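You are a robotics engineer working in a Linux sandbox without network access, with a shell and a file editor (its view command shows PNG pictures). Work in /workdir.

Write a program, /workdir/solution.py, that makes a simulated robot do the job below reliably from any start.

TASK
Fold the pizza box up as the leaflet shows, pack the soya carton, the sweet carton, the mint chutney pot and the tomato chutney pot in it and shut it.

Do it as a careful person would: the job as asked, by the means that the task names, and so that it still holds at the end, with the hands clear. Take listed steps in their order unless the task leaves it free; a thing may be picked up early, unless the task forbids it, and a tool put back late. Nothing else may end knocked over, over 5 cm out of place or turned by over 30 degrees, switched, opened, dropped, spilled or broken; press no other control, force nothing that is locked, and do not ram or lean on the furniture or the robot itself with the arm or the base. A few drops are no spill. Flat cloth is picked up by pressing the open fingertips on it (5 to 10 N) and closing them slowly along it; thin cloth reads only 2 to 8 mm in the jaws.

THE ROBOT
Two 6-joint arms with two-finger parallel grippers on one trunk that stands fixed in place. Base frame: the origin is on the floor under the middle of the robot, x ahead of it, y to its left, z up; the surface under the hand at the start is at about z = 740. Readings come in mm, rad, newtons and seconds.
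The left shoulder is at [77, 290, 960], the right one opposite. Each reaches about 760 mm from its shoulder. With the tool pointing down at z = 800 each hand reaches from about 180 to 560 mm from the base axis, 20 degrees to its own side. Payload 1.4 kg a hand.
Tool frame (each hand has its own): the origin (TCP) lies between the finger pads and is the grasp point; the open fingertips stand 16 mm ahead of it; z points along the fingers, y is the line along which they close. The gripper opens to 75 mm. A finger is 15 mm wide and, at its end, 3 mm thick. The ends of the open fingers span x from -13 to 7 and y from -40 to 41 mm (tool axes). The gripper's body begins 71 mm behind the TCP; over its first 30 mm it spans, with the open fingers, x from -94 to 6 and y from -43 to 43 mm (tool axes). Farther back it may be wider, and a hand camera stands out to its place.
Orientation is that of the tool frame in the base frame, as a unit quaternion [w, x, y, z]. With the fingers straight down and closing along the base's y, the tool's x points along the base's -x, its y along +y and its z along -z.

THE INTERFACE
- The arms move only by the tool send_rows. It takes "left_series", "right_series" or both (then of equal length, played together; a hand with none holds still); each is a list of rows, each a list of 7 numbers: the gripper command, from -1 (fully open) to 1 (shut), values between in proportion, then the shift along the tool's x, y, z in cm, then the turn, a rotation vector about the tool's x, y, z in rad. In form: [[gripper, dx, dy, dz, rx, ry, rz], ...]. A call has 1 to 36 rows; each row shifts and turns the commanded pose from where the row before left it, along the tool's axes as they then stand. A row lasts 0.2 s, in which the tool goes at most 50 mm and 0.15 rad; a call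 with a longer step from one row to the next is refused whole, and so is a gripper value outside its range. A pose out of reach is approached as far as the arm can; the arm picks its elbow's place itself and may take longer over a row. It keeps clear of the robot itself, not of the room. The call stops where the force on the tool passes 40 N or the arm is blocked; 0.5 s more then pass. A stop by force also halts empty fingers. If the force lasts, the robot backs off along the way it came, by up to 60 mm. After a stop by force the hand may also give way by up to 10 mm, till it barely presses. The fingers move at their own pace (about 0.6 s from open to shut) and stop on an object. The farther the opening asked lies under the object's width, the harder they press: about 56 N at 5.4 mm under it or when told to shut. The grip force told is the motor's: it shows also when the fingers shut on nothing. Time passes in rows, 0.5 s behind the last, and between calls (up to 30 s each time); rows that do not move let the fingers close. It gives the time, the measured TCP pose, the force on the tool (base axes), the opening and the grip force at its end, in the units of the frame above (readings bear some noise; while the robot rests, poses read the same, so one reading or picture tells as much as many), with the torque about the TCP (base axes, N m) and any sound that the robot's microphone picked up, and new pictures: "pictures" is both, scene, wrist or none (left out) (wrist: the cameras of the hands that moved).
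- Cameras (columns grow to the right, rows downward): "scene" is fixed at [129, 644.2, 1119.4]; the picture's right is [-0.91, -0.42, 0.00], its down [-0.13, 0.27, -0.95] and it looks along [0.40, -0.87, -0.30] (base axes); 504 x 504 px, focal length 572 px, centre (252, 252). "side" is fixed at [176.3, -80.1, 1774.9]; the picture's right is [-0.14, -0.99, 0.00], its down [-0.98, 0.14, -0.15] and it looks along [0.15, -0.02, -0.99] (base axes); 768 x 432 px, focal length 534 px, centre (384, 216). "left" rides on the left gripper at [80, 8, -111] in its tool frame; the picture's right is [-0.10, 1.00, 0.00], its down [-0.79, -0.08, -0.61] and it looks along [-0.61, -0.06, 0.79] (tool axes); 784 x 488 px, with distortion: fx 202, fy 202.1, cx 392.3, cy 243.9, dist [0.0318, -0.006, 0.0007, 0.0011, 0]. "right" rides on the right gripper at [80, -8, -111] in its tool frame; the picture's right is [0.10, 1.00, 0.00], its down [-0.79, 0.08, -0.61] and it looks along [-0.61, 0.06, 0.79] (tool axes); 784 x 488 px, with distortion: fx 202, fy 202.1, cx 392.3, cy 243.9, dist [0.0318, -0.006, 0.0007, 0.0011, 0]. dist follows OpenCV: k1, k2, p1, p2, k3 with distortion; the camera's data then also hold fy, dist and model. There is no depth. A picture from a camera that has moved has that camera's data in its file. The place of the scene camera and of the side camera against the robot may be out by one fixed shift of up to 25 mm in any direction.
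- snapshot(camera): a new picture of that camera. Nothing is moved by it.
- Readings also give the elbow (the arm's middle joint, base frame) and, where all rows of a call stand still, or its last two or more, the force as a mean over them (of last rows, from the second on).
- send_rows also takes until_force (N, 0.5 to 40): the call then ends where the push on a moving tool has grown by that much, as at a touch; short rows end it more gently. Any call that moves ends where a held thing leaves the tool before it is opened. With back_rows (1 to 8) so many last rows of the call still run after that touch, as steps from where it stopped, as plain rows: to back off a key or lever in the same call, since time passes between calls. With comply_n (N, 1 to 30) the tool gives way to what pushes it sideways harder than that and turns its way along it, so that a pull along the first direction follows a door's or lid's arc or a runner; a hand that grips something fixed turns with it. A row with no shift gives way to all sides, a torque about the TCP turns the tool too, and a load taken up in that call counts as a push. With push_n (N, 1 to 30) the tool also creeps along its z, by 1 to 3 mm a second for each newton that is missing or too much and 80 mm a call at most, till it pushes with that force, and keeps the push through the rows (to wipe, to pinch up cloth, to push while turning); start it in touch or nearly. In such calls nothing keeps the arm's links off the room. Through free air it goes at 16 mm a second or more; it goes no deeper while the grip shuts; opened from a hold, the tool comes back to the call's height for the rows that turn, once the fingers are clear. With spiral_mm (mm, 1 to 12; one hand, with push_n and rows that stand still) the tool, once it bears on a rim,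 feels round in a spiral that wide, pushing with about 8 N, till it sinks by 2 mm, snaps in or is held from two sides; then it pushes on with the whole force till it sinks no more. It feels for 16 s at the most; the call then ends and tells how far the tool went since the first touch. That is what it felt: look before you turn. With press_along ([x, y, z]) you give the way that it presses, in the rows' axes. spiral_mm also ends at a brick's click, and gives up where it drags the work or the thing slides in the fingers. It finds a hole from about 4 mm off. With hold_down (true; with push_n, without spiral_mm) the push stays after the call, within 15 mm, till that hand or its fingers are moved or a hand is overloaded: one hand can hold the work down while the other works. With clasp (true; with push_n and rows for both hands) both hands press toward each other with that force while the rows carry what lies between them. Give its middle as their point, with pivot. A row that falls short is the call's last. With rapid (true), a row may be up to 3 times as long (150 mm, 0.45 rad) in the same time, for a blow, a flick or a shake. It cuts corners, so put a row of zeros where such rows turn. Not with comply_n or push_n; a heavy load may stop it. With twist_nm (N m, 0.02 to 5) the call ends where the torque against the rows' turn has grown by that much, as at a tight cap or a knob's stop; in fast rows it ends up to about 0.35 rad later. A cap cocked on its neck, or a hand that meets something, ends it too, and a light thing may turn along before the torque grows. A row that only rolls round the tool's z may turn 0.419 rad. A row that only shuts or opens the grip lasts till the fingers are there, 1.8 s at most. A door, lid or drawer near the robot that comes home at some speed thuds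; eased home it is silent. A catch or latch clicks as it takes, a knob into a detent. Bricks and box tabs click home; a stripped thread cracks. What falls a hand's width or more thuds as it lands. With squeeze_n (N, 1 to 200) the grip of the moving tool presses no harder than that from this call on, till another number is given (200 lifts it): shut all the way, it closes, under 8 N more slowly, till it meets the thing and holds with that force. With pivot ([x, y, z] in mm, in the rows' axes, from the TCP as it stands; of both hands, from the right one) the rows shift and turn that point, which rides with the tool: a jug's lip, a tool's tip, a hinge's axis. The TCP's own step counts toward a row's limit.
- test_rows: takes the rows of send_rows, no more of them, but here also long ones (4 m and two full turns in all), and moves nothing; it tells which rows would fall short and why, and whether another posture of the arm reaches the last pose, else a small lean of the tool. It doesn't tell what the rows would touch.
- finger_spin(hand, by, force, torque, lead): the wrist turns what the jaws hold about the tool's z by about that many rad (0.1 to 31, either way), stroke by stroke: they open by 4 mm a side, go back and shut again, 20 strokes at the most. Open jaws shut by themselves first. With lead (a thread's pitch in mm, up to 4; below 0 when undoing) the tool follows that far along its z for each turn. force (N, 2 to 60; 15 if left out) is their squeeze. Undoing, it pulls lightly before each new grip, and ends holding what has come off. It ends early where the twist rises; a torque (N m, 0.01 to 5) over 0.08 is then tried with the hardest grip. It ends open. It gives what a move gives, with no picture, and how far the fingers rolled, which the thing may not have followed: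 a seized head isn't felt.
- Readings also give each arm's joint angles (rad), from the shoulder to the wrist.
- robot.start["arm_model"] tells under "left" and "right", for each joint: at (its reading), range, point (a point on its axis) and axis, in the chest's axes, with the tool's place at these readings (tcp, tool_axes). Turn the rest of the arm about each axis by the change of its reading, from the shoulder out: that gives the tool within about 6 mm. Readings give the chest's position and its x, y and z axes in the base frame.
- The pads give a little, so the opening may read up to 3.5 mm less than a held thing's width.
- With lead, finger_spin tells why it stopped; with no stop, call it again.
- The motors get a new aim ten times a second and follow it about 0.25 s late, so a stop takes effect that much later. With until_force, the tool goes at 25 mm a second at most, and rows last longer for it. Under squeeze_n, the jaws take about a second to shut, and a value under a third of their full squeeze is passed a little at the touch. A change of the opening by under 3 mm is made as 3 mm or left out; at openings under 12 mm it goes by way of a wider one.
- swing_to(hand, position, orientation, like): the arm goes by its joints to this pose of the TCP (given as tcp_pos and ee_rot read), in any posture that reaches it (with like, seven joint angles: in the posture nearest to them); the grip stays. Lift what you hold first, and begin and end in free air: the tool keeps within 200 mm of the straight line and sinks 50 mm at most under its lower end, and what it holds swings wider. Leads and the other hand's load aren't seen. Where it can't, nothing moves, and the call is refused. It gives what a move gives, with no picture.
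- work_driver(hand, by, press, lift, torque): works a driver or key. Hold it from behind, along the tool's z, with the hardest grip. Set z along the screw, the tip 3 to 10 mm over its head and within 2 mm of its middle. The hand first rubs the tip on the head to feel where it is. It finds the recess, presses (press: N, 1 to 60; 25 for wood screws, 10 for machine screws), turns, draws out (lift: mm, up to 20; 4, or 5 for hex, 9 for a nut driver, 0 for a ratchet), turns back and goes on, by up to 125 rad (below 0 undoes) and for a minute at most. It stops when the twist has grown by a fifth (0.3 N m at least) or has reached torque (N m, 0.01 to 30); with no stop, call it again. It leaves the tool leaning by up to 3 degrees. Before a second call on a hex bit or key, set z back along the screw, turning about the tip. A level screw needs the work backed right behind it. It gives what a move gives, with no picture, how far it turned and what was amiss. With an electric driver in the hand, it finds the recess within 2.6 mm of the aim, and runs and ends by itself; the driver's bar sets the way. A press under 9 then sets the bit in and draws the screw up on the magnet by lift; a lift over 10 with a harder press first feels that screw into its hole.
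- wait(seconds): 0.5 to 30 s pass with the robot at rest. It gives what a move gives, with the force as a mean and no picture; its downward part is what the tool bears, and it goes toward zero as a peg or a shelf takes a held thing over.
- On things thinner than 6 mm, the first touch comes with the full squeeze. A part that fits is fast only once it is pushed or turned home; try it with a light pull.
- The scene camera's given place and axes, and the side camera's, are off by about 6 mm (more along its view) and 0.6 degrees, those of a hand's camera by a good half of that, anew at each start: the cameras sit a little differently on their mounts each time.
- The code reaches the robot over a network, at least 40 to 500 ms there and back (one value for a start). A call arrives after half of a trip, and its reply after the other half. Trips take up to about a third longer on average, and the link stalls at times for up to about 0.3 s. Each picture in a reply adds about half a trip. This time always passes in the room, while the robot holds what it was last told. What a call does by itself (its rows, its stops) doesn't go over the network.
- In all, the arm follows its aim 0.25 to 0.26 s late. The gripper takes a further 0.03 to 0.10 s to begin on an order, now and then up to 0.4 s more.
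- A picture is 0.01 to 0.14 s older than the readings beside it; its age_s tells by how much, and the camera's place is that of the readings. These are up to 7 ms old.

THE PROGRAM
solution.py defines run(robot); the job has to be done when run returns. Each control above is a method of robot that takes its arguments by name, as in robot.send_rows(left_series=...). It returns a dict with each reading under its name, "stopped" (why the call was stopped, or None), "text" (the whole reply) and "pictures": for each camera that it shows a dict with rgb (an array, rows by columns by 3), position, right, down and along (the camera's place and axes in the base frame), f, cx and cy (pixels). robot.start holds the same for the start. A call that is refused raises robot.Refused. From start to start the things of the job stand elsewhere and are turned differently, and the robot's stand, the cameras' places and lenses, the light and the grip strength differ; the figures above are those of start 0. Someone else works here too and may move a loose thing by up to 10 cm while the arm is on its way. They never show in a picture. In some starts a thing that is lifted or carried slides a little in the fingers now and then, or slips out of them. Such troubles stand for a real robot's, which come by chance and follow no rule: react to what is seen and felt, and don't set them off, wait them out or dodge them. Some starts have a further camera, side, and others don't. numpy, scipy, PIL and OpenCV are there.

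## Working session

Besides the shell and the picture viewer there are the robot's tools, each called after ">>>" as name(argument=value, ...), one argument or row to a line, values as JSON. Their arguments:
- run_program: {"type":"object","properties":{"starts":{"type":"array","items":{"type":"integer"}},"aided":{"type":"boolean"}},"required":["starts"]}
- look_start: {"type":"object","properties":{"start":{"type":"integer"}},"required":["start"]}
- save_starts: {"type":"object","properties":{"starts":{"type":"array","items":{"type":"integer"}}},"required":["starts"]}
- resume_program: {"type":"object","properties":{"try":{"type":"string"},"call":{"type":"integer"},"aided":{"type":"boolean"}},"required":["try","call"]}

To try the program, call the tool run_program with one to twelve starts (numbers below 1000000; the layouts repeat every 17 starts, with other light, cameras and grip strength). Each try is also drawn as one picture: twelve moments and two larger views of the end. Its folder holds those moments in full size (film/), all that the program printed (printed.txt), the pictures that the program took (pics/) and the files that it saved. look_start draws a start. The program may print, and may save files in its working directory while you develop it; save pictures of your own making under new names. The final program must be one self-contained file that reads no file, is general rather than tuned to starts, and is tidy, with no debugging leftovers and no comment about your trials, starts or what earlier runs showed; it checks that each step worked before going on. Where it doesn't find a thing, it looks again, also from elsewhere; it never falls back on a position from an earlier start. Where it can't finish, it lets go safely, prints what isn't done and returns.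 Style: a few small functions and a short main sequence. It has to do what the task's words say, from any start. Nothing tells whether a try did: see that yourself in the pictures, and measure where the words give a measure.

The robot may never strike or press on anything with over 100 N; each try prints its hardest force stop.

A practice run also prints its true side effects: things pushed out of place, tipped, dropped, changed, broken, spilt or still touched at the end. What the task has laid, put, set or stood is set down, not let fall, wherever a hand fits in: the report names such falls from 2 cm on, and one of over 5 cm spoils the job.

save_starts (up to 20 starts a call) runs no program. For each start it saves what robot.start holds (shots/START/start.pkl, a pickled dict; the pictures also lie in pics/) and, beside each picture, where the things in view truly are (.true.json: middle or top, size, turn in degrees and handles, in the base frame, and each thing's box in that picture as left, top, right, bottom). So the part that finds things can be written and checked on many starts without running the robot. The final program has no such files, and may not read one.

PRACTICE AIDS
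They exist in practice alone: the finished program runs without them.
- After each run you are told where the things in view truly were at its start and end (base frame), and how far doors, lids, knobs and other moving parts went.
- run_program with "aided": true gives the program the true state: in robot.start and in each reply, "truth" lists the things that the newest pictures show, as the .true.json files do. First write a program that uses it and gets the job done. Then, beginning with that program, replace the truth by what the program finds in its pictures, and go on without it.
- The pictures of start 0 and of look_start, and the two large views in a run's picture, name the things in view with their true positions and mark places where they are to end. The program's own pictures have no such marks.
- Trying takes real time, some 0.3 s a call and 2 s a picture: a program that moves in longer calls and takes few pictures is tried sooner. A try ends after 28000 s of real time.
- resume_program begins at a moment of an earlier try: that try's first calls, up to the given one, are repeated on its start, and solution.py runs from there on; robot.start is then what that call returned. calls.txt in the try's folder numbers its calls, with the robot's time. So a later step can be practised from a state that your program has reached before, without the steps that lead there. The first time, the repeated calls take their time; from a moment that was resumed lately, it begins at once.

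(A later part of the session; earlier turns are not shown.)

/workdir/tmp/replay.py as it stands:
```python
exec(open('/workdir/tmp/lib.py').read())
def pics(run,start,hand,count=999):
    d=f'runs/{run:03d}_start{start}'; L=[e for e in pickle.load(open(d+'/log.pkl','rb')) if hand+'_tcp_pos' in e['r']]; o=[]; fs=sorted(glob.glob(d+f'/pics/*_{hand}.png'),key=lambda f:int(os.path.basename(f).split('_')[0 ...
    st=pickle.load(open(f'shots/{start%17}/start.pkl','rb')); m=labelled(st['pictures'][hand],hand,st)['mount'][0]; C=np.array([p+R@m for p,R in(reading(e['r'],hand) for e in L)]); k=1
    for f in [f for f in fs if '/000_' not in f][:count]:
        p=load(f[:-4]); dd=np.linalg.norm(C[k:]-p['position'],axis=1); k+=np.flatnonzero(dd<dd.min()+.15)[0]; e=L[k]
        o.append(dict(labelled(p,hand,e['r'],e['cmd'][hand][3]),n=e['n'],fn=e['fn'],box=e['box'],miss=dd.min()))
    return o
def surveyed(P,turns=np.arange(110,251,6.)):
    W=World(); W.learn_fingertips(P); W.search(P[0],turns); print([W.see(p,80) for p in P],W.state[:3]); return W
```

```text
truly, at the start (base frame, mm): pizza box middle [366.0, -182.0, 741.0], turned -157.0 degrees; soya carton middle [414.0, 111.0, 764.0], turned -84.0 degrees; pizza box inside top [366.0, -183.0, 743.0], turned -157.0 degrees; sweet carton middle [493.0, 119.0, 760.0], turned -84.0 degrees; mint chutney pot middle [262.0, 96.0, 763.0], turned -84.0 degrees; tomato chutney pot middle [337.0, 103.0, 763.0], turned -84.0 degrees; pizza box front wall middle [320.0, -74.0, 741.0], turned to -0.0 degrees (shut 90.0, open 0.0); pizza box right front ear middle [217.0, -116.0, 742.0], turned to 0.0 degrees (shut 90.0, open 0.0); pizza box right side middle [263.0, -225.0, 741.0], turned to 0.0 degrees (shut 90.0, open 0.0);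 pizza box wall top middle [309.0, -48.0, 741.0], turned to 0.0 degrees (shut 90.0, open 0.0); pizza box inner wall middle [299.0, -22.0, 741.0], turned to 0.0 degrees (shut 90.0, open 0.0); pizza box left front ear middle [423.0, -30.0, 742.0], turned to -0.0 degrees (shut 90.0, open 0.0); pizza box left side middle [469.0, -138.0, 742.0], turned to -0.0 degrees (shut 90.0, open 0.0); pizza box back wall middle [411.0, -289.0, 742.0], turned to 0.3 degrees (shut 90.0, open 0.0); pizza box right back ear middle [308.0, -332.0, 742.0], turned to 0.0 degrees (shut 90.0, open 0.0); pizza box left back ear middle [513.0, -246.0, 741.0], turned to 0.0 degrees (shut 90.0, open 0.0)
truly, at the end (base frame, mm): pizza box middle [360.0, -90.0, 741.0], turned -177.0 degrees; soya carton middle [393.0, -81.0, 759.0], turned -87.0 degrees; pizza box inside top [360.0, -92.0, 743.0], turned -177.0 degrees; sweet carton middle [323.0, -99.0, 755.0], turned 3.0 degrees; mint chutney pot middle [319.0, -43.0, 758.0], turned -88.0 degrees; tomato chutney pot middle [343.0, -152.0, 758.0], turned -93.0 degrees; pizza box right back ear middle [306.0, -182.0, 767.0], turned to 89.4 degrees (shut 90.0, open 0.0); pizza box back wall middle [364.0, -183.0, 767.0], turned to 87.4 degrees (shut 90.0, open 0.0); pizza box left back ear middle [423.0, -176.0, 767.0], turned to 89.4 degrees (shut 90.0, open 0.0); pizza box right lid wing middle [277.0, -98.0, 773.0], turned to 87.9 degrees (shut 90.0, open 0.0); pizza box lid middle [360.0, -98.0, 792.0], turned to 92.0 degrees (shut 90.0, open 0.0); pizza box right side middle [273.0, -95.0, 767.0], turned to 89.5 degrees (shut 90.0, open 0.0); snack board middle [376.0, 107.0, 744.0], turned -84.0 degrees; pizza box left lid wing middle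 [442.0, -90.0, 773.0], turned to 87.9 degrees (shut 90.0, open 0.0); pizza box left side middle [446.0, -86.0, 767.0], turned to 89.8 degrees (shut 90.0, open 0.0)
truly, parts that move: pizza box front wall turns from 90 (shut) to 0 (open) degrees: -0 at the start, -0 to 90.9 on the way, 89.4 at the end; pizza box right front ear turns from 90 (shut) to 0 (open) degrees: 0 at the start, -17.9 to 166.2 on the way, 89.6 at the end; pizza box right side turns from 90 (shut) to 0 (open) degrees: 0 at the start, 0 to 142.8 on the way, 89.5 at the end; pizza box wall top turns from 90 (shut) to 0 (open) degrees: 0 at the start, 0 to 97.7 on the way, 90.7 at the end; pizza box inner wall turns from 90 (shut) to 0 (open) degrees: 0 at the start, 0 to 108.7 on the way, 88.5 at the end; pizza box left front ear turns from 90 (shut) to 0 (open) degrees: -0 at the start, -15.2 to 168.5 on the way, 89.6 at the end; pizza box left side turns from 90 (shut) to 0 (open) degrees: -0 at the start, -0 to 142 on the way, 89.8 at the end; pizza box back wall turns from 90 (shut) to 0 (open) degrees: 0.3 at the start, -0.3 to 87.4 on the way, 87.4 at the end

start 86: the program ran to its end; ended at 1107 s after 610 calls; force stops 0; side effects: none; picture: runs/120_start86/film.png
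truly, at the start (base frame, mm): pizza box middle [392.0, -124.0, 741.0], turned -151.0 degrees; soya carton middle [434.0, 197.0, 764.0], turned -94.0 degrees; pizza box inside top [393.0, -125.0, 743.0], turned -151.0 degrees; sweet carton middle [513.0, 191.0, 760.0], turned -94.0 degrees; mint chutney pot middle [281.0, 206.0, 763.0], turned -94.0 degrees; tomato chutney pot middle [356.0, 202.0, 763.0], turned -94.0 degrees; snack board middle [396.0, 199.0, 744.0], turned -94.0 degrees; pizza box right front ear middle [238.0, -76.0, 741.0], turned to -0.0 degrees (shut 90.0, open 0.0); pizza box front wall middle [336.0, -22.0, 741.0], turned to -0.0 degrees (shut 90.0, open 0.0); pizza box wall top middle [322.0, 3.0, 741.0], turned to 0.0 degrees (shut 90.0, open 0.0); pizza box inner wall middle [308.0, 27.0, 741.0], turned to 0.0 degrees (shut 90.0, open 0.0); pizza box right side middle [295.0, -178.0, 741.0], turned to -0.0 degrees (shut 90.0, open 0.0); pizza box left front ear middle [433.0, 33.0, 741.0], turned to -0.0 degrees (shut 90.0, open 0.0); pizza box left side middle [490.0, -70.0, 741.0], turned to 0.0 degrees (shut 90.0, open 0.0); pizza box right back ear middle [352.0, -280.0, 741.0], turned to 0.0 degrees (shut 90.0, open 0.0); pizza box back wall middle [449.0, -226.0, 741.0], turned to -0.0 degrees (shut 90.0, open 0.0)
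truly, at the end (base frame, mm): pizza box middle [367.0, -102.0, 741.0], turned -175.0 degrees; soya carton middle [400.0, -89.0, 759.0], turned -85.0 degrees; pizza box inside top [367.0, -104.0, 743.0], turned -175.0 degrees; sweet carton middle [333.0, -111.0, 755.0], turned 5.0 degrees; mint chutney pot middle [328.0, -58.0, 758.0], turned -95.0 degrees; tomato chutney pot middle [354.0, -160.0, 758.0], turned -103.0 degrees; pizza box right back ear middle [316.0, -195.0, 767.0], turned to 90.0 degrees (shut 90.0, open 0.0); pizza box back wall middle [375.0, -193.0, 767.0], turned to 90.5 degrees (shut 90.0, open 0.0); snack board middle [396.0, 199.0, 744.0], turned -94.0 degrees; pizza box left back ear middle [433.0, -182.0, 767.0], turned to 95.2 degrees (shut 90.0, open 0.0); pizza box right lid wing middle [285.0, -111.0, 769.0], turned to 87.9 degrees (shut 90.0, open 0.0); pizza box right side middle [281.0, -109.0, 767.0], turned to 89.4 degrees (shut 90.0, open 0.0); pizza box lid middle [367.0, -106.0, 788.0], turned to 91.7 degrees (shut 90.0, open 0.0); pizza box left lid wing middle [450.0, -97.0, 769.0], turned to 87.9 degrees (shut 90.0, open 0.0); pizza box left side middle [453.0, -94.0, 767.0], turned to 89.6 degrees (shut 90.0, open 0.0)
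truly, parts that move: pizza box right front ear turns from 90 (shut) to 0 (open) degrees: -0 at the start, -15.3 to 155.9 on the way, 89.6 at the end; pizza box front wall turns from 90 (shut) to 0 (open) degrees: -0 at the start, -0 to 90.7 on the way, 89.4 at the end; pizza box wall top turns from 90 (shut) to 0 (open) degrees: 0 at the start, 0 to 98.7 on the way, 90.1 at the end; pizza box inner wall turns from 90 (shut) to 0 (open) degrees: 0 at the start, 0 to 108.8 on the way, 89.1 at the end; pizza box right side turns from 90 (shut) to 0 (open) degrees: -0 at the start, -0 to 142 on the way, 89.4 at the end; pizza box left front ear turns from 90 (shut) to 0 (open) degrees: -0 at the start, -16.7 to 172 on the way, 89.6 at the end; pizza box left side turns from 90 (shut) to 0 (open) degrees: 0 at the start, 0 to 142.4 on the way, 89.6 at the end; pizza box right back ear turns from 90 (shut) to 0 (open) degrees: 0 at the start, -15.2 to 163.2 on the way, 90 at the end

start 87: the program ran to its end; ended at 1130 s after 581 calls; force stops 1, the hardest at 40 N; side effects: none; picture: runs/120_start87/film.png
truly, at the start (base frame, mm): pizza box middle [366.0, 5.0, 741.0], turned 162.0 degrees; soya carton middle [419.0, 304.0, 764.0], turned -80.0 degrees; pizza box inside top [366.0, 3.0, 743.0], turned 162.0 degrees; sweet carton middle [497.0, 318.0, 760.0], turned -80.0 degrees; mint chutney pot middle [268.0, 277.0, 763.0], turned -80.0 degrees; tomato chutney pot middle [342.0, 290.0, 763.0], turned -80.0 degrees; pizza box right side middle [260.0, 39.0, 741.0], turned to 0.0 degrees (shut 90.0, open 0.0); snack board middle [382.0, 297.0, 744.0], turned -80.0 degrees; pizza box right back ear middle [224.0, -71.0, 741.0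], turned to 0.0 degrees (shut 90.0, open 0.0); pizza box right front ear middle [296.0, 151.0, 741.0], turned to -0.0 degrees (shut 90.0, open 0.0); pizza box back wall middle [330.0, -106.0, 741.0], turned to -0.0 degrees (shut 90.0, open 0.0); pizza box front wall middle [402.0, 116.0, 741.0], turned to -0.0 degrees (shut 90.0, open 0.0); pizza box wall top middle [411.0, 143.0, 741.0], turned to -0.0 degrees (shut 90.0, open 0.0); pizza box inner wall middle [420.0, 170.0, 741.0], turned to 0.0 degrees (shut 90.0, open 0.0); pizza box left side middle [472.0, -30.0, 741.0], turned to 0.0 degrees (shut 90.0, open 0.0); pizza box right lid wing middle [198.0, -184.0, 741.0], turned to 0.0 degrees (shut 90.0, open 0.0)
truly, at the end (base frame, mm): pizza box middle [363.0, -93.0, 741.0], turned -174.0 degrees; soya carton middle [396.0, -79.0, 759.0], turned -84.0 degrees; pizza box inside top [363.0, -95.0, 743.0], turned -174.0 degrees; sweet carton middle [330.0, -106.0, 755.0], turned 6.0 degrees; mint chutney pot middle [321.0, -49.0, 758.0], turned -81.0 degrees; tomato chutney pot middle [350.0, -152.0, 758.0], turned 122.0 degrees; snack board middle [382.0, 297.0, 744.0], turned -80.0 degrees; pizza box right back ear middle [313.0, -187.0, 767.0], turned to 90.0 degrees (shut 90.0, open 0.0); pizza box back wall middle [372.0, -184.0, 767.0], turned to 90.5 degrees (shut 90.0, open 0.0); pizza box left back ear middle [430.0, -175.0, 767.0], turned to 90.0 degrees (shut 90.0, open 0.0); pizza box right lid wing middle [281.0, -103.0, 769.0], turned to 87.9 degrees (shut 90.0, open 0.0); pizza box right side middle [276.0, -102.0, 767.0], turned to 89.4 degrees (shut 90.0, open 0.0); pizza box lid middle [363.0, -97.0, 788.0], turned to 91.7 degrees (shut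 90.0, open 0.0); pizza box left lid wing middle [445.0, -86.0, 769.0], turned to 87.9 degrees (shut 90.0, open 0.0); pizza box left side middle [449.0, -84.0, 767.0], turned to 89.4 degrees (shut 90.0, open 0.0)
truly, parts that move: pizza box right side turns from 90 (shut) to 0 (open) degrees: 0 at the start, 0 to 138.7 on the way, 89.4 at the end; pizza box right back ear turns from 90 (shut) to 0 (open) degrees: 0 at the start, -6.9 to 164.8 on the way, 90 at the end; pizza box right front ear turns from 90 (shut) to 0 (open) degrees: -0 at the start, -6.9 to 156.5 on the way, 89.6 at the end; pizza box back wall turns from 90 (shut) to 0 (open) degrees: -0 at the start, -0.5 to 90.5 on the way, 90.5 at the end; pizza box front wall turns from 90 (shut) to 0 (open) degrees: -0 at the start, -0 to 90.9 on the way, 89.4 at the end; pizza box wall top turns from 90 (shut) to 0 (open) degrees: -0 at the start, -0 to 97.9 on the way, 89.8 at the end; pizza box inner wall turns from 90 (shut) to 0 (open) degrees: 0 at the start, 0 to 109 on the way, 89.4 at the end; pizza box left side turns from 90 (shut) to 0 (open) degrees: 0 at the start, 0 to 142.3 on the way, 89.4 at the end

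start 88: the program ran to its end; ended at 997 s after 549 calls; force stops 0; side effects: none; picture: runs/120_start88/film.png
truly, at the start (base frame, mm): pizza box middle [412.0, -172.0, 741.0], turned -166.0 degrees; soya carton middle [458.0, 156.0, 764.0], turned -88.0 degrees; pizza box inside top [413.0, -173.0, 743.0], turned -166.0 degrees; sweet carton middle [537.0, 159.0, 760.0], turned -88.0 degrees; mint chutney pot middle [305.0, 152.0, 763.0], turned -88.0 degrees; tomato chutney pot middle [380.0, 154.0, 763.0], turned -88.0 degrees; pizza box right front ear middle [276.0, -84.0, 741.0], turned to -0.0 degrees (shut 90.0, open 0.0); pizza box right side middle [304.0, -198.0, 741.0], turned to 0.0 degrees (shut 90.0, open 0.0); pizza box front wall middle [385.0, -58.0, 741.0], turned to -0.0 degrees (shut 90.0, open 0.0); pizza box wall top middle [378.0, -30.0, 741.0], turned to -0.0 degrees (shut 90.0, open 0.0); pizza box inner wall middle [372.0, -3.0, 741.0], turned to 0.0 degrees (shut 90.0, open 0.0); pizza box left front ear middle [493.0, -31.0, 741.0], turned to -0.0 degrees (shut 90.0, open 0.0); pizza box right back ear middle [331.0, -311.0, 741.0], turned to 0.0 degrees (shut 90.0, open 0.0); snack board middle [420.0, 155.0, 744.0], turned -88.0 degrees; pizza box left side middle [521.0, -145.0, 741.0], turned to 0.0 degrees (shut 90.0, open 0.0); pizza box back wall middle [440.0, -285.0, 741.0], turned to -0.0 degrees (shut 90.0, open 0.0)
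truly, at the end (base frame, mm): pizza box middle [355.0, -97.0, 741.0], turned -173.0 degrees; soya carton middle [388.0, -80.0, 759.0], turned -83.0 degrees; pizza box inside top [355.0, -98.0, 743.0], turned -173.0 degrees; sweet carton middle [319.0, -107.0, 755.0], turned 7.0 degrees; mint chutney pot middle [312.0, -55.0, 758.0], turned -88.0 degrees; tomato chutney pot middle [344.0, -154.0, 758.0], turned 145.0 degrees; pizza box right back ear middle [307.0, -191.0, 767.0], turned to 90.0 degrees (shut 90.0, open 0.0); pizza box back wall middle [366.0, -187.0, 767.0], turned to 90.5 degrees (shut 90.0, open 0.0); pizza box left back ear middle [424.0, -177.0, 767.0], turned to 90.0 degrees (shut 90.0, open 0.0); pizza box right lid wing middle [273.0, -108.0, 769.0], turned to 87.9 degrees (shut 90.0, open 0.0); pizza box right side middle [269.0, -107.0, 767.0], turned to 89.4 degrees (shut 90.0, open 0.0); pizza box lid middle [356.0, -101.0, 788.0], turned to 91.7 degrees (shut 90.0, open 0.0); snack board middle [420.0, 155.0, 744.0], turned -88.0 degrees; pizza box left lid wing middle [437.0, -89.0, 769.0], turned to 87.9 degrees (shut 90.0, open 0.0); pizza box left side middle [441.0, -86.0, 767.0], turned to 89.4 degrees (shut 90.0, open 0.0)
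truly, parts that move: pizza box right front ear turns from 90 (shut) to 0 (open) degrees: -0 at the start, -8.9 to 153.8 on the way, 89.6 at the end; pizza box right side turns from 90 (shut) to 0 (open) degrees: 0 at the start, 0 to 139.1 on the way, 89.4 at the end; pizza box front wall turns from 90 (shut) to 0 (open) degrees: -0 at the start, -0 to 90.8 on the way, 89.4 at the end; pizza box wall top turns from 90 (shut) to 0 (open) degrees: -0 at the start, -0 to 98.3 on the way, 89.5 at the end; pizza box inner wall turns from 90 (shut) to 0 (open) degrees: 0 at the start, 0 to 108.7 on the way, 89.7 at the end; pizza box left front ear turns from 90 (shut) to 0 (open) degrees: -0 at the start, -12.6 to 172 on the way, 89.6 at the end; pizza box right back ear turns from 90 (shut) to 0 (open) degrees: 0 at the start, -8.9 to 167.2 on the way, 90 at the end; pizza box left side turns from 90 (shut) to 0 (open) degrees: 0 at the start, -0.1 to 141.2 on the way, 89.4 at the end

start 89: the program ran to its end; ended at 1163 s after 622 calls; force stops 0; side effects: none; picture: runs/120_start89/film.png
truly, at the start (base frame, mm): pizza box middle [415.0, -174.0, 741.0], turned -176.0 degrees; soya carton middle [332.0, 220.0, 764.0], turned 2.0 degrees; pizza box inside top [415.0, -175.0, 743.0], turned -176.0 degrees; sweet carton middle [329.0, 299.0, 760.0], turned 2.0 degrees; mint chutney pot middle [339.0, 67.0, 763.0], turned 2.0 degrees; tomato chutney pot middle [336.0, 142.0, 763.0], turned 2.0 degrees; snack board middle [334.0, 182.0, 744.0], turned 2.0 degrees; pizza box right front ear middle [296.0, -64.0, 741.0], turned to -0.0 degrees (shut 90.0, open 0.0); pizza box right side middle [304.0, -181.0, 741.0], turned to 0.0 degrees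 (shut 90.0, open 0.0); pizza box front wall middle [407.0, -57.0, 741.0], turned to -0.0 degrees (shut 90.0, open 0.0); pizza box wall top middle [406.0, -29.0, 741.0], turned to -0.0 degrees (shut 90.0, open 0.0); pizza box inner wall middle [404.0, -1.0, 741.0], turned to 0.0 degrees (shut 90.0, open 0.0); pizza box right back ear middle [312.0, -297.0, 741.0], turned to 0.0 degrees (shut 90.0, open 0.0); pizza box back wall middle [423.0, -290.0, 741.0], turned to -0.0 degrees (shut 90.0, open 0.0); pizza box left front ear middle [519.0, -49.0, 741.0], turned to -0.0 degrees (shut 90.0, open 0.0); pizza box left side middle [527.0, -166.0, 741.0], turned to 0.0 degrees (shut 90.0, open 0.0)
truly, at the end (base frame, mm): pizza box middle [378.0, -107.0, 741.0], turned -180.0 degrees; soya carton middle [411.0, -98.0, 759.0], turned -90.0 degrees; pizza box inside top [379.0, -108.0, 743.0], turned -180.0 degrees; sweet carton middle [345.0, -114.0, 755.0], turned 0.0 degrees; mint chutney pot middle [340.0, -62.0, 758.0], turned -2.0 degrees; tomato chutney pot middle [361.0, -161.0, 758.0], turned -10.0 degrees; pizza box right back ear middle [320.0, -195.0, 767.0], turned to 90.0 degrees (shut 90.0, open 0.0); snack board middle [334.0, 182.0, 744.0], turned 2.0 degrees; pizza box back wall middle [379.0, -198.0, 767.0], turned to 90.4 degrees (shut 90.0, open 0.0); pizza box left back ear middle [437.0, -193.0, 767.0], turned to 93.9 degrees (shut 90.0, open 0.0); pizza box right lid wing middle [296.0, -109.0, 769.0], turned to 87.9 degrees (shut 90.0, open 0.0); pizza box right side middle [292.0, -107.0, 767.0], turned to 89.4 degrees (shut 90.0, open 0.0); pizza box lid middle [379.0, -111.0, 788.0], turned to 91.7 degrees (shut 90.0, open 0.0); pizza box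 left lid wing middle [461.0, -109.0, 769.0], turned to 87.9 degrees (shut 90.0, open 0.0); pizza box left side middle [465.0, -106.0, 767.0], turned to 89.6 degrees (shut 90.0, open 0.0)
truly, parts that move: pizza box right front ear turns from 90 (shut) to 0 (open) degrees: -0 at the start, -15.4 to 153.3 on the way, 89.6 at the end; pizza box right side turns from 90 (shut) to 0 (open) degrees: 0 at the start, 0 to 142.2 on the way, 89.4 at the end; pizza box front wall turns from 90 (shut) to 0 (open) degrees: -0 at the start, -0 to 90.8 on the way, 89.4 at the end; pizza box wall top turns from 90 (shut) to 0 (open) degrees: -0 at the start, -0 to 98.1 on the way, 90.9 at the end; pizza box inner wall turns from 90 (shut) to 0 (open) degrees: 0 at the start, 0 to 109.5 on the way, 88.2 at the end; pizza box right back ear turns from 90 (shut) to 0 (open) degrees: 0 at the start, -15.4 to 165.1 on the way, 90 at the end; pizza box back wall turns from 90 (shut) to 0 (open) degrees: -0 at the start, -0.3 to 90.4 on the way, 90.4 at the end; pizza box left front ear turns from 90 (shut) to 0 (open) degrees: -0 at the start, -10.3 to 170.1 on the way, 89.6 at the end

start 90: the program ran to its end; ended at 1135 s after 636 calls; force stops 0; side effects: none; picture: runs/120_start90/film.png
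truly, at the start (base frame, mm): pizza box middle [357.0, -130.0, 741.0], turned 171.0 degrees; soya carton middle [405.0, 201.0, 764.0], turned -118.0 degrees; pizza box inside top [357.0, -131.0, 743.0], turned 171.0 degrees; sweet carton middle [475.0, 165.0, 760.0], turned -118.0 degrees; mint chutney pot middle [269.0, 272.0, 763.0], turned -118.0 degrees; tomato chutney pot middle [335.0, 237.0, 763.0], turned -118.0 degrees; pizza box right side middle [247.0, -112.0, 741.0], turned to 0.0 degrees (shut 90.0, open 0.0); pizza box right front ear middle [265.0, 4.0, 741.0], turned to -0.0 degrees (shut 90.0, open 0.0); pizza box front wall middle [375.0, -14.0, 741.0], turned to -0.0 degrees (shut 90.0, open 0.0); pizza box wall top middle [379.0, 14.0, 741.0], turned to -0.0 degrees (shut 90.0, open 0.0); pizza box inner wall middle [384.0, 42.0, 741.0], turned to 0.0 degrees (shut 90.0, open 0.0); snack board middle [371.0, 219.0, 744.0], turned -118.0 degrees; pizza box right back ear middle [229.0, -227.0, 741.0], turned to 0.0 degrees (shut 90.0, open 0.0); pizza box back wall middle [339.0, -245.0, 741.0], turned to -0.0 degrees (shut 90.0, open 0.0); pizza box left side middle [467.0, -147.0, 741.0], turned to 0.0 degrees (shut 90.0, open 0.0); pizza box left front ear middle [485.0, -31.0, 741.0], turned to -0.0 degrees (shut 90.0, open 0.0)
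truly, at the end (base frame, mm): pizza box middle [374.0, -95.0, 741.0], turned -175.0 degrees; soya carton middle [410.0, -78.0, 759.0], turned 96.0 degrees; pizza box inside top [375.0, -96.0, 743.0], turned -175.0 degrees; sweet carton middle [341.0, -105.0, 755.0], turned -175.0 degrees; mint chutney pot middle [333.0, -54.0, 758.0], turned 152.0 degrees; tomato chutney pot middle [361.0, -154.0, 758.0], turned 88.0 degrees; pizza box right back ear middle [324.0, -188.0, 767.0], turned to 89.4 degrees (shut 90.0, open 0.0); snack board middle [371.0, 219.0, 744.0], turned -118.0 degrees; pizza box back wall middle [383.0, -187.0, 767.0], turned to 87.4 degrees (shut 90.0, open 0.0); pizza box left back ear middle [441.0, -177.0, 767.0], turned to 89.4 degrees (shut 90.0, open 0.0); pizza box right lid wing middle [292.0, -106.0, 774.0], turned to 87.9 degrees (shut 90.0, open 0.0); pizza box right side middle [288.0, -103.0, 767.0], turned to 89.6 degrees (shut 90.0, open 0.0); pizza box lid middle [375.0, -102.0, 793.0], turned to 91.5 degrees (shut 90.0, open 0.0); pizza box left lid wing middle [457.0, -90.0, 774.0], turned to 87.9 degrees (shut 90.0, open 0.0); pizza box left side middle [461.0, -86.0, 767.0], turned to 89.4 degrees (shut 90.0, open 0.0)
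truly, parts that move: pizza box right side turns from 90 (shut) to 0 (open) degrees: 0 at the start, 0 to 143.3 on the way, 89.6 at the end; pizza box right front ear turns from 90 (shut) to 0 (open) degrees: -0 at the start, -19.1 to 155.3 on the way, 89.6 at the end; pizza box front wall turns from 90 (shut) to 0 (open) degrees: -0 at the start, -0 to 90.7 on the way, 89.4 at the end; pizza box wall top turns from 90 (shut) to 0 (open) degrees: -0 at the start, -0 to 98.7 on the way, 90.1 at the end; pizza box inner wall turns from 90 (shut) to 0 (open) degrees: 0 at the start, 0 to 108.5 on the way, 89.1 at the end; pizza box right back ear turns from 90 (shut) to 0 (open) degrees: 0 at the start, -19.1 to 163.7 on the way, 89.4 at the end; pizza box back wall turns from 90 (shut) to 0 (open) degrees: -0 at the start, -1.1 to 87.4 on the way, 87.4 at the end; pizza box left side turns from 90 (shut) to 0 (open) degrees: 0 at the start, 0 to 142.2 on the way, 89.4 at the end

start 92: the program ran to its end; ended at 1190 s after 720 calls; force stops 0; side effects: none; picture: runs/120_start92/film.png
truly, at the start (base frame, mm): pizza box middle [480.0, -217.0, 741.0], turned 163.0 degrees; soya carton middle [484.0, 93.0, 764.0], turned -85.0 degrees; pizza box inside top [479.0, -219.0, 743.0], turned 163.0 degrees; sweet carton middle [563.0, 100.0, 760.0], turned -85.0 degrees; mint chutney pot middle [332.0, 79.0, 763.0], turned -85.0 degrees; tomato chutney pot middle [406.0, 85.0, 763.0], turned -85.0 degrees; pizza box right side middle [373.0, -185.0, 741.0], turned to 0.0 degrees (shut 90.0, open 0.0); pizza box right front ear middle [407.0, -72.0, 741.0], turned to -0.0 degrees (shut 90.0, open 0.0); pizza box right back ear middle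 [339.0, -296.0, 741.0], turned to 0.0 degrees (shut 90.0, open 0.0); snack board middle [446.0, 89.0, 744.0], turned -85.0 degrees; pizza box front wall middle [513.0, -105.0, 741.0], turned to -0.0 degrees (shut 90.0, open 0.0); pizza box back wall middle [446.0, -329.0, 741.0], turned to -0.0 degrees (shut 90.0, open 0.0); pizza box wall top middle [522.0, -78.0, 741.0], turned to -0.0 degrees (shut 90.0, open 0.0); pizza box right lid wing middle [315.0, -409.0, 741.0], turned to 0.0 degrees (shut 90.0, open 0.0); pizza box inner wall middle [530.0, -51.0, 741.0], turned to 0.0 degrees (shut 90.0, open 0.0); pizza box lid middle [414.0, -436.0, 741.0], turned to 0.0 degrees (shut 90.0, open 0.0)
truly, at the end (base frame, mm): pizza box middle [361.0, -95.0, 741.0], turned -174.0 degrees; soya carton middle [395.0, -80.0, 759.0], turned -84.0 degrees; pizza box inside top [361.0, -97.0, 743.0], turned -174.0 degrees; sweet carton middle [326.0, -103.0, 755.0], turned 6.0 degrees; mint chutney pot middle [318.0, -52.0, 758.0], turned -116.0 degrees; tomato chutney pot middle [350.0, -150.0, 758.0], turned 177.0 degrees; pizza box right back ear middle [311.0, -189.0, 767.0], turned to 89.4 degrees (shut 90.0, open 0.0); pizza box back wall middle [370.0, -187.0, 767.0], turned to 87.2 degrees (shut 90.0, open 0.0); pizza box left back ear middle [428.0, -177.0, 767.0], turned to 89.4 degrees (shut 90.0, open 0.0); pizza box right lid wing middle [279.0, -106.0, 777.0], turned to 87.9 degrees (shut 90.0, open 0.0); pizza box right side middle [275.0, -104.0, 767.0], turned to 89.4 degrees (shut 90.0, open 0.0); pizza box lid middle [362.0, -102.0, 796.0], turned to 89.6 degrees (shut 90.0, open 0.0); pizza box left lid wing middle [443.0, -90.0, 777.0], turned to 87.9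 degrees (shut 90.0, open 0.0); pizza box left side middle [447.0, -86.0, 767.0], turned to 89.5 degrees (shut 90.0, open 0.0)
truly, parts that move: pizza box right side turns from 90 (shut) to 0 (open) degrees: 0 at the start, 0 to 140 on the way, 89.4 at the end; pizza box right front ear turns from 90 (shut) to 0 (open) degrees: -0 at the start, -11.1 to 156.8 on the way, 89.6 at the end; pizza box right back ear turns from 90 (shut) to 0 (open) degrees: 0 at the start, -11 to 165.4 on the way, 89.4 at the end; pizza box front wall turns from 90 (shut) to 0 (open) degrees: -0 at the start, -0 to 90.7 on the way, 89.4 at the end; pizza box back wall turns from 90 (shut) to 0 (open) degrees: -0 at the start, -0.4 to 87.2 on the way, 87.2 at the end; pizza box wall top turns from 90 (shut) to 0 (open) degrees: -0 at the start, -0 to 98.6 on the way, 89.5 at the end; pizza box right lid wing turns from 90 (shut) to 0 (open) degrees: 0 at the start, 0 to 172 on the way, 87.9 at the end; pizza box inner wall turns from 90 (shut) to 0 (open) degrees: 0 at the start, 0 to 108.6 on the way, 89.7 at the end

start 95: the program ran to its end; ended at 1350 s after 648 calls; force stops 0; side effects: none; picture: runs/120_start95/film.png
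truly, at the start (base frame, mm): pizza box middle [432.0, -262.0, 741.0], turned 174.0 degrees; soya carton middle [418.0, 85.0, 764.0], turned -94.0 degrees; pizza box inside top [432.0, -264.0, 743.0], turned 174.0 degrees; sweet carton middle [497.0, 80.0, 760.0], turned -94.0 degrees; mint chutney pot middle [266.0, 95.0, 763.0], turned -94.0 degrees; tomato chutney pot middle [341.0, 90.0, 763.0], turned -94.0 degrees; pizza box right side middle [321.0, -251.0, 741.0], turned to 0.0 degrees (shut 90.0, open 0.0); pizza box right front ear middle [334.0, -134.0, 741.0], turned to -0.0 degrees (shut 90.0, open 0.0); pizza box front wall middle [445.0, -146.0, 741.0], turned to -0.0 degrees (shut 90.0, open 0.0); pizza box wall top middle [448.0, -118.0, 741.0], turned to -0.0 degrees (shut 90.0, open 0.0); pizza box inner wall middle [451.0, -90.0, 741.0], turned to 0.0 degrees (shut 90.0, open 0.0); pizza box right back ear middle [309.0, -366.0, 741.0], turned to 0.0 degrees (shut 90.0, open 0.0); pizza box back wall middle [420.0, -379.0, 741.0], turned to -0.0 degrees (shut 90.0, open 0.0); pizza box left side middle [543.0, -274.0, 741.0], turned to 0.0 degrees (shut 90.0, open 0.0); pizza box left front ear middle [556.0, -157.0, 741.0], turned to -0.0 degrees (shut 90.0, open 0.0); pizza box left back ear middle [531.0, -390.0, 741.0], turned to 0.0 degrees (shut 90.0, open 0.0)
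truly, at the end (base frame, mm): pizza box middle [364.0, -82.0, 741.0], turned -172.0 degrees; soya carton middle [396.0, -65.0, 759.0], turned -81.0 degrees; pizza box inside top [364.0, -83.0, 743.0], turned -172.0 degrees; sweet carton middle [329.0, -92.0, 755.0], turned 8.0 degrees; mint chutney pot middle [320.0, -41.0, 758.0], turned -92.0 degrees; tomato chutney pot middle [350.0, -143.0, 758.0], turned -94.0 degrees; pizza box right back ear middle [319.0, -177.0, 767.0], turned to 90.0 degrees (shut 90.0, open 0.0); pizza box back wall middle [377.0, -172.0, 767.0], turned to 90.5 degrees (shut 90.0, open 0.0); pizza box left back ear middle [435.0, -161.0, 767.0], turned to 90.2 degrees (shut 90.0, open 0.0); pizza box right lid wing middle [283.0, -95.0, 769.0], turned to 87.9 degrees (shut 90.0, open 0.0); pizza box right side middle [278.0, -94.0, 767.0], turned to 89.4 degrees (shut 90.0, open 0.0); pizza box lid middle [365.0, -86.0, 788.0], turned to 91.7 degrees (shut 90.0, open 0.0); snack board middle [376.0, 98.0, 744.0], turned -91.0 degrees; towel middle [648.0, -415.0, 763.0], its own corners [[707.0, -432.0, 741.0], [678.0, -509.0, 741.0], [678.0, -498.0, 748.0], [682.0, -298.0, 741.0]], 23% lying open; pizza box left lid wing middle [446.0, -72.0, 769.0], turned to 87.9 degrees (shut 90.0, open 0.0); pizza box left side middle [450.0, -69.0, 767.0], turned to 89.4 degrees (shut 90.0, open 0.0)
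truly, parts that move: pizza box right side turns from 90 (shut) to 0 (open) degrees: 0 at the start, 0 to 141.2 on the way, 89.4 at the end; pizza box right front ear turns from 90 (shut) to 0 (open) degrees: -0 at the start, -13.3 to 158 on the way, 89.6 at the end; pizza box front wall turns from 90 (shut) to 0 (open) degrees: -0 at the start, -0 to 90.9 on the way, 89.4 at the end; pizza box wall top turns from 90 (shut) to 0 (open) degrees: -0 at the start, -0 to 98.5 on the way, 89.2 at the end; pizza box inner wall turns from 90 (shut) to 0 (open) degrees: 0 at the start, 0 to 109 on the way, 90 at the end; pizza box right back ear turns from 90 (shut) to 0 (open) degrees: 0 at the start, -13.3 to 166.8 on the way, 90 at the end; pizza box back wall turns from 90 (shut) to 0 (open) degrees: -0 at the start, -1.6 to 90.5 on the way, 90.5 at the end; pizza box left side turns from 90 (shut) to 0 (open) degrees: 0 at the start, 0 to 141.9 on the way, 89.4 at the end

start 96: the program ran to its end; ended at 1078 s after 576 calls; force stops 0; side effects: none; picture: runs/120_start96/film.png
truly, at the start (base frame, mm): pizza box middle [470.0, -151.0, 741.0], turned 162.0 degrees; soya carton middle [472.0, 148.0, 764.0], turned -75.0 degrees; pizza box inside top [469.0, -153.0, 743.0], turned 162.0 degrees; sweet carton middle [548.0, 168.0, 760.0], turned -75.0 degrees; mint chutney pot middle [324.0, 108.0, 763.0], turned -75.0 degrees; tomato chutney pot middle [397.0, 128.0, 763.0], turned -75.0 degrees; pizza box right side middle [364.0, -117.0, 741.0], turned to 0.0 degrees (shut 90.0, open 0.0); pizza box right back ear middle [328.0, -227.0, 741.0], turned to 0.0 degrees (shut 90.0, open 0.0); pizza box right front ear middle [400.0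, -5.0, 741.0], turned to -0.0 degrees (shut 90.0, open 0.0); pizza box back wall middle [433.0, -262.0, 741.0], turned to -0.0 degrees (shut 90.0, open 0.0); snack board middle [435.0, 138.0, 744.0], turned -75.0 degrees; pizza box front wall middle [506.0, -40.0, 741.0], turned to -0.0 degrees (shut 90.0, open 0.0); pizza box wall top middle [515.0, -14.0, 741.0], turned to -0.0 degrees (shut 90.0, open 0.0); pizza box right lid wing middle [301.0, -340.0, 741.0], turned to 0.0 degrees (shut 90.0, open 0.0); pizza box inner wall middle [524.0, 13.0, 741.0], turned to 0.0 degrees (shut 90.0, open 0.0); pizza box lid middle [399.0, -368.0, 741.0], turned to 0.0 degrees (shut 90.0, open 0.0)
truly, at the end (base frame, mm): pizza box middle [373.0, -99.0, 741.0], turned -174.0 degrees; soya carton middle [408.0, -87.0, 759.0], turned -85.0 degrees; pizza box inside top [373.0, -101.0, 743.0], turned -174.0 degrees; sweet carton middle [341.0, -112.0, 755.0], turned 6.0 degrees; mint chutney pot middle [331.0, -55.0, 758.0], turned -75.0 degrees; tomato chutney pot middle [361.0, -156.0, 758.0], turned 162.0 degrees; pizza box right back ear middle [323.0, -193.0, 767.0], turned to 89.9 degrees (shut 90.0, open 0.0); pizza box back wall middle [382.0, -190.0, 767.0], turned to 90.4 degrees (shut 90.0, open 0.0); pizza box left back ear middle [440.0, -180.0, 767.0], turned to 92.8 degrees (shut 90.0, open 0.0); pizza box right lid wing middle [291.0, -109.0, 769.0], turned to 87.9 degrees (shut 90.0, open 0.0); pizza box right side middle [287.0, -108.0, 767.0], turned to 89.4 degrees (shut 90.0, open 0.0); pizza box lid middle [374.0, -104.0, 788.0], turned to 91.8 degrees (shut 90.0, open 0.0); snack board middle [435.0, 138.0, 744.0], turned -75.0 degrees; pizza box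 left lid wing middle [456.0, -93.0, 769.0], turned to 87.9 degrees (shut 90.0, open 0.0); pizza box left side middle [459.0, -91.0, 767.0], turned to 89.5 degrees (shut 90.0, open 0.0)
truly, parts that move: pizza box right side turns from 90 (shut) to 0 (open) degrees: 0 at the start, 0 to 139.8 on the way, 89.4 at the end; pizza box right back ear turns from 90 (shut) to 0 (open) degrees: 0 at the start, -10.1 to 165.6 on the way, 89.9 at the end; pizza box right front ear turns from 90 (shut) to 0 (open) degrees: -0 at the start, -10.1 to 155.8 on the way, 89.6 at the end; pizza box back wall turns from 90 (shut) to 0 (open) degrees: -0 at the start, -0.5 to 90.4 on the way, 90.4 at the end; pizza box front wall turns from 90 (shut) to 0 (open) degrees: -0 at the start, -0 to 90.9 on the way, 89.4 at the end; pizza box wall top turns from 90 (shut) to 0 (open) degrees: -0 at the start, -0 to 98.5 on the way, 90.2 at the end; pizza box right lid wing turns from 90 (shut) to 0 (open) degrees: 0 at the start, 0 to 172 on the way, 87.9 at the end; pizza box inner wall turns from 90 (shut) to 0 (open) degrees: 0 at the start, 0 to 109.8 on the way, 89 at the end
```

```bash
cd /workdir && ls runs/120_start67 runs/120_start67/pics | head -80 && tail -25 runs/120_start67/calls.txt && tail -25 runs/120_start74/calls.txt
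```

```text
runs/120_start67:
calls.txt
film
film.png
pics
printed.txt
solution.py

runs/120_start67/pics:
000_left.json
000_left.png
000_right.json
000_right.png
000_scene.json
000_scene.png
000_side.json
000_side.png
003_left.json
003_left.png
006_right.json
006_right.png
008_right.json
008_right.png
009_right.json
009_right.png
011_right.json
011_right.png
012_right.json
012_right.png
014_right.json
014_right.png
015_right.json
015_right.png
028_right.json
028_right.png
037_right.json
037_right.png
039_right.json
039_right.png
040_right.json
040_right.png
042_right.json
042_right.png
043_right.json
043_right.png
045_right.json
045_right.png
046_right.json
046_right.png
049_left.json
049_left.png
051_left.json
051_left.png
052_left.json
052_left.png
054_left.json
054_left.png
055_left.json
055_left.png
057_left.json
057_left.png
058_left.json
058_left.png
060_left.json
060_left.png
061_left.json
061_left.png
063_left.json
063_left.png
066_right.json
066_right.png
067_right.json
067_right.png
108_right.json
108_right.png
161_right.json
161_right.png
174_right.json
174_right.png
217_right.json
602 1261.3 s send_rows
603 1264.3 s send_rows
604 1265.8 s send_rows
605 1267.0 s send_rows
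606 1268.1 s send_rows
607 1269.8 s send_rows
608 1271.9 s send_rows
609 1273.4 s send_rows
610 1278.3 s send_rows
611 1280.6 s send_rows
612 1282.3 s send_rows
613 1283.8 s send_rows
614 1286.5 s send_rows
615 1289.2 s send_rows
616 1292.3 s send_rows
617 1294.8 s send_rows
618 1297.0 s send_rows
619 1299.1 s send_rows
620 1302.5 s send_rows
621 1305.5 s send_rows
622 1308.8 s send_rows
623 1311.1 s send_rows
624 1312.2 s send_rows
625 1315.1 s send_rows
626 1316.2 s swing_to
604 1086.9 s send_rows
605 1089.3 s send_rows
606 1092.1 s send_rows
607 1093.3 s send_rows
608 1094.1 s send_rows
609 1095.6 s send_rows
610 1097.5 s send_rows
611 1098.8 s send_rows
612 1103.4 s send_rows
613 1105.5 s send_rows
614 1106.7 s send_rows
615 1108.0 s send_rows
616 1110.4 s send_rows
617 1112.8 s send_rows
618 1115.7 s send_rows
619 1118.0 s send_rows
620 1119.8 s send_rows
621 1121.7 s send_rows
622 1124.9 s send_rows
623 1127.5 s send_rows
624 1130.6 s send_rows
625 1132.5 s send_rows
626 1133.4 s send_rows
627 1136.2 s send_rows
628 1137.1 s swing_to
```

View /workdir/runs/120_start67/film.png

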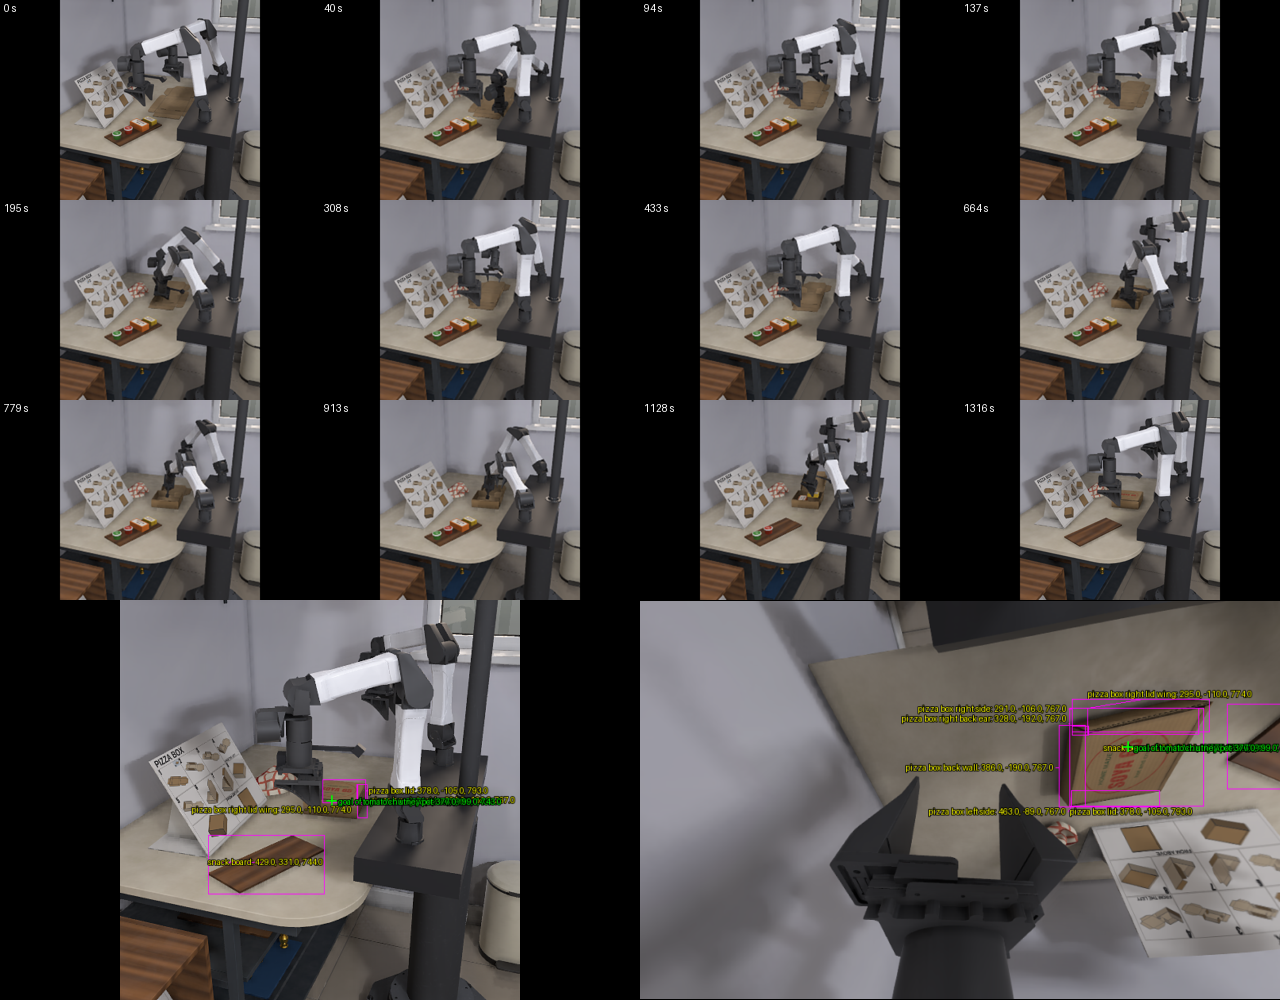

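```bash
cd /workdir && ls runs/120_start67/pics | tail -8; ls runs/120_start67/film; ls runs/120_start92/pics | tail -4; ls runs/120_start74/pics | tail -4; cat tmp/show.py; cat mk; cat dev/harness.py; ls dev
```

```text
636_left.json
636_left.png
661_left.json
661_left.png
662_left.json
662_left.png
682_right.json
682_right.png
00_0s.png
01_40s.png
02_94s.png
03_137s.png
04_195s.png
05_308s.png
06_433s.png
07_664s.png
08_779s.png
09_913s.png
10_1128s.png
11_1316s.png
750_left.json
750_left.png
774_right.json
774_right.png
662_left.json
662_left.png
682_right.json
682_right.png
# show.py cols scale run:start:hand:call ...
exec(open('/workdir/tmp/replay.py').read())
cols,k=int(sys.argv[1]),float(sys.argv[2]); I=[]; C={}
for a in sys.argv[3:]:
    run,s,h,n=a.split(':'); h={'r':'right','l':'left'}[h]; key=(int(run),int(s),h)
    if key not in C: C[key]=pics(*key)
    p=min(C[key],key=lambda p:abs(p['n']-int(n))); im=cv2.resize(p['rgb'][:,100:684,::-1],None,fx=k,fy=k,interpolation=cv2.INTER_AREA); cv2.putText(im,f"{s}:{p['n']}",(4,16),0,.55,(0,255,255),1); I.append(im)
while len(I)%cols: I.append(I[0]*0)
cv2.imwrite('tmp/a.png',np.vstack([np.hstack(I[i:i+cols]) for i in range(0,len(I),cols)]))
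#!/usr/bin/env python3
# mk exp [run:checkpoint:start ...]
import sys,pickle,glob,os
os.chdir('/workdir'); st=[]
for a in sys.argv[2:]:
    run,name,start=(a.split(':')+[''])[:3]
    d=glob.glob(f'runs/{int(run):03d}_start'+(start or '*'))[0]; n,s=pickle.load(open(d+'/cps.pkl','rb'))[name]; print(d[5:],n); st.append(s)
src=''.join(open(f).read() for f in sorted(glob.glob('src/[a-z]_*.py')))
open('solution.py','w').write(src+f'\nSTATE={st!r}\n'+''.join(open(f'dev/{n}.py').read() for n in ['coll','harness',sys.argv[1]]))
compile(open('solution.py').read(),'solution.py','exec')
import pickle
np.set_printoptions(precision=1, suppress=True, linewidth=170)
AB={'right side':'side+','left side':'side-','right front ear':'fe+','left front ear':'fe-','right back ear':'be+','left back ear':'be-','front wall':'front','wall top':'top','inner wall':'inner','back wall':'back','right lid wing':'w+','left lid wing':'w-','lid flap':'flap'}
def who():
    import sys; f=sys._getframe(); o=[]
    while f: o.append(f.f_code.co_name); f=f.f_back
    return [n for n in o if n not in('who','note','f','call','move','follow','send')][:4]
class Spy:
    def __init__(s,robot): s.r=robot; s.start=robot.start; s.Refused=robot.Refused; s.n=0; s.T={}; s.seen={}; s.near=99; s.cps={}; s.log=[]; s.job=None; s.note({k:v for k,v in robot.start.items() if 'hand' not in k})
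    def note(s,r):
        for t in r.get('truth') or []: s.T[t['name'].replace('pizza box ','')]=t
        s.log.append(dict(n=s.n,cmd=s.job and {a.hand:(a.command,a.force,a.at,a.slack[0]) for a in(s.job.left,s.job.right)},box=s.job and s.job.world.state[:3].copy(),fn=who(),r={k:v for k,v in r.items() if k not in('pictures','text','arm_model')}))
        for k,v in r.items():
            if not (k.startswith(('left_','right_','chest','stop')) or 'allow a turn' in k or k in('t','text','truth','pictures','arm_model','taken')): print('  ##',s.n,k,':',str(v)[:160])
        if r.get('stopped'): print('  ## stopped',s.n,r['stopped'][11:90])
    def __getattr__(s,name):
        def f(**k):
            r=getattr(s.r,name)(**k); s.n+=1; s.note(r); return r
        return f
    def news(s):
        o=''
        for n,t in s.T.items():
            if 'now' in t and abs(s.seen.get(n,0)-t['now'])>=.8: s.seen[n]=t['now']; o+=f" {AB.get(n,n)}={t['now']:.0f}"
        b=s.T.get('pizza box')
        if b:
            v=np.r_[b['centre'][:2],b['centre'][2]-741,b['yaw']%360,b['tilt']]
            if abs(v-s.seen.get('box',0)).max()>1.3: s.seen['box']=v; o+=' box(%s)'%','.join('%.0f'%a for a in v)
        if s.near<20: o+=f' near{s.near:.0f}'
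        s.near=99; return o
SPY=None
def D(*a,quiet=False):
    if not (quiet and QUIET): print(SPY.n,*[round(float(x),1) if isinstance(x,(float,np.floating)) else x for x in a],SPY.news())
QUIET=True
def check_hands(arm,q):
    o=arm.job.left if arm.hand=='right' else arm.job.right; a,b=arm.pose(q),o.pose(o.meant)
    if np.linalg.norm(a[0]-b[0])<330:
        d=cKDTree(cloud(o.hand,*b,1-o.jaws/37.5)).query(cloud(arm.hand,*a,1-arm.jaws/37.5),distance_upper_bound=60)[0].min(); SPY.near=min(SPY.near,d)
        if d<5: print(f'  ## hands {d:.0f}',arm.hand,a[0])
def cp(name):
    j=SPY.job; SPY.cps[name]=(SPY.n,pickle.dumps(dict(n=SPY.n,T=SPY.T,seen=SPY.seen,world=j.world.__dict__,snacks={k.name:v for k,v in j.snacks.items()},
        extra={k:v for k,v in j.__dict__.items() if k not in('robot','reply','world','left','right','snacks')},reply={k:v for k,v in j.reply.items() if k.startswith(('left','right'))},arms={a.hand:{k:v for k,v in a.__dict__.items() if k not in('job','world','home')} for a in(j.left,j.right)})))
def truepose(arm):
    W=arm.world; pic=arm.picture(); g=W.camera_at_box(pic,W.state)
    ch,_,sup=match_box(pic,g,np.diag(vec(8,8,8,.04,.04,.04)**2),W.angles,W.doubts,W.card_limit(pic)); pc,C=nudged(g,ch)
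    m,M=nudged(pic['mount'],W.state[SLOTS[arm.hand]][-6:]); R=C@M.T; return pc-R@m,R,sum(sup.values())
def peek(cam='side'):
    SPY.snapshot(camera=cam); D('peek')
def run(robot):
    global SPY
    SPY=Spy(robot); st=STATE and min(map(pickle.loads,STATE),key=lambda s:sum(np.abs(vec(*s['reply'][k])-robot.start.get(k,0)).sum() for k in('left_tcp_pos','right_tcp_pos')))
    if st: SPY.start={**st['reply'],**robot.start}
    j=SPY.job=Job(SPY)
    if st:
        SPY.n=st['n']; SPY.T={**st['T'],**SPY.T}; SPY.seen=st['seen']; j.world.__dict__.update(st['world']); j.__dict__.update(st['extra'])
        j.snacks={k:st['snacks'][k.name] for k in SNACKS if k.name in st.get('snacks',{})}
        for a in(j.left,j.right): a.__dict__.update(st['arms'][a.hand])
    try: experiment(j)
    except Exception:
        import traceback,sys; e=sys.exc_info(); print('EXC',repr(e[1])[:150],[f'{f.name}:{f.lineno}' for f in traceback.extract_tb(e[2])][1:])
    try: D('end t=%.0f'%j.reply.get('t',0)); cp('end'); pickle.dump(SPY.cps,open('cps.pkl','wb')); pickle.dump(SPY.log,open('log.pkl','wb')); pickle.dump(SNK,open('snk.pkl','wb'))
    except Exception as e: print('TAIL',repr(e)[:200])
    print('\n'*3000+' '*3000)
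NEW=set()
_spot=spot; SNK=[]
def spot(snack,p,cam,*a):
    if 'kept' not in p and all(s.name in SPY.T for s in SNACKS):
        p['kept']=1; SNK.append(dict(fn=who()[2][:6],n=SPY.n,pic={**{k:v for k,v in p.items() if k not in('rgb','smooth')},'jpg':cv2.imencode('.webp',p['rgb'],[cv2.IMWRITE_WEBP_QUALITY,101])[1]},cam=cam,T=[SPY.T[s.name] for s in SNACKS]))
    return _spot(snack,p,cam,*a)

def true_item(snack):
    t=SPY.T.get(snack.name)
    return '' if not t else 'T(%.0f,%.0f,%.0f,%.0f t%.0f)'%(*t['centre'][:2],t['foot_top_z'][1],t['yaw']%180,t['tilt'])
all.py
coll.py
e1.py
e2.py
e3.py
e4.py
e5.py
fit0.py
h.py
harness.py
kin.py
lib0.py
tail.py
vis.py
x.py
x1.py
x2.py
x3.py
x4.py
x5.py
x6.py
```

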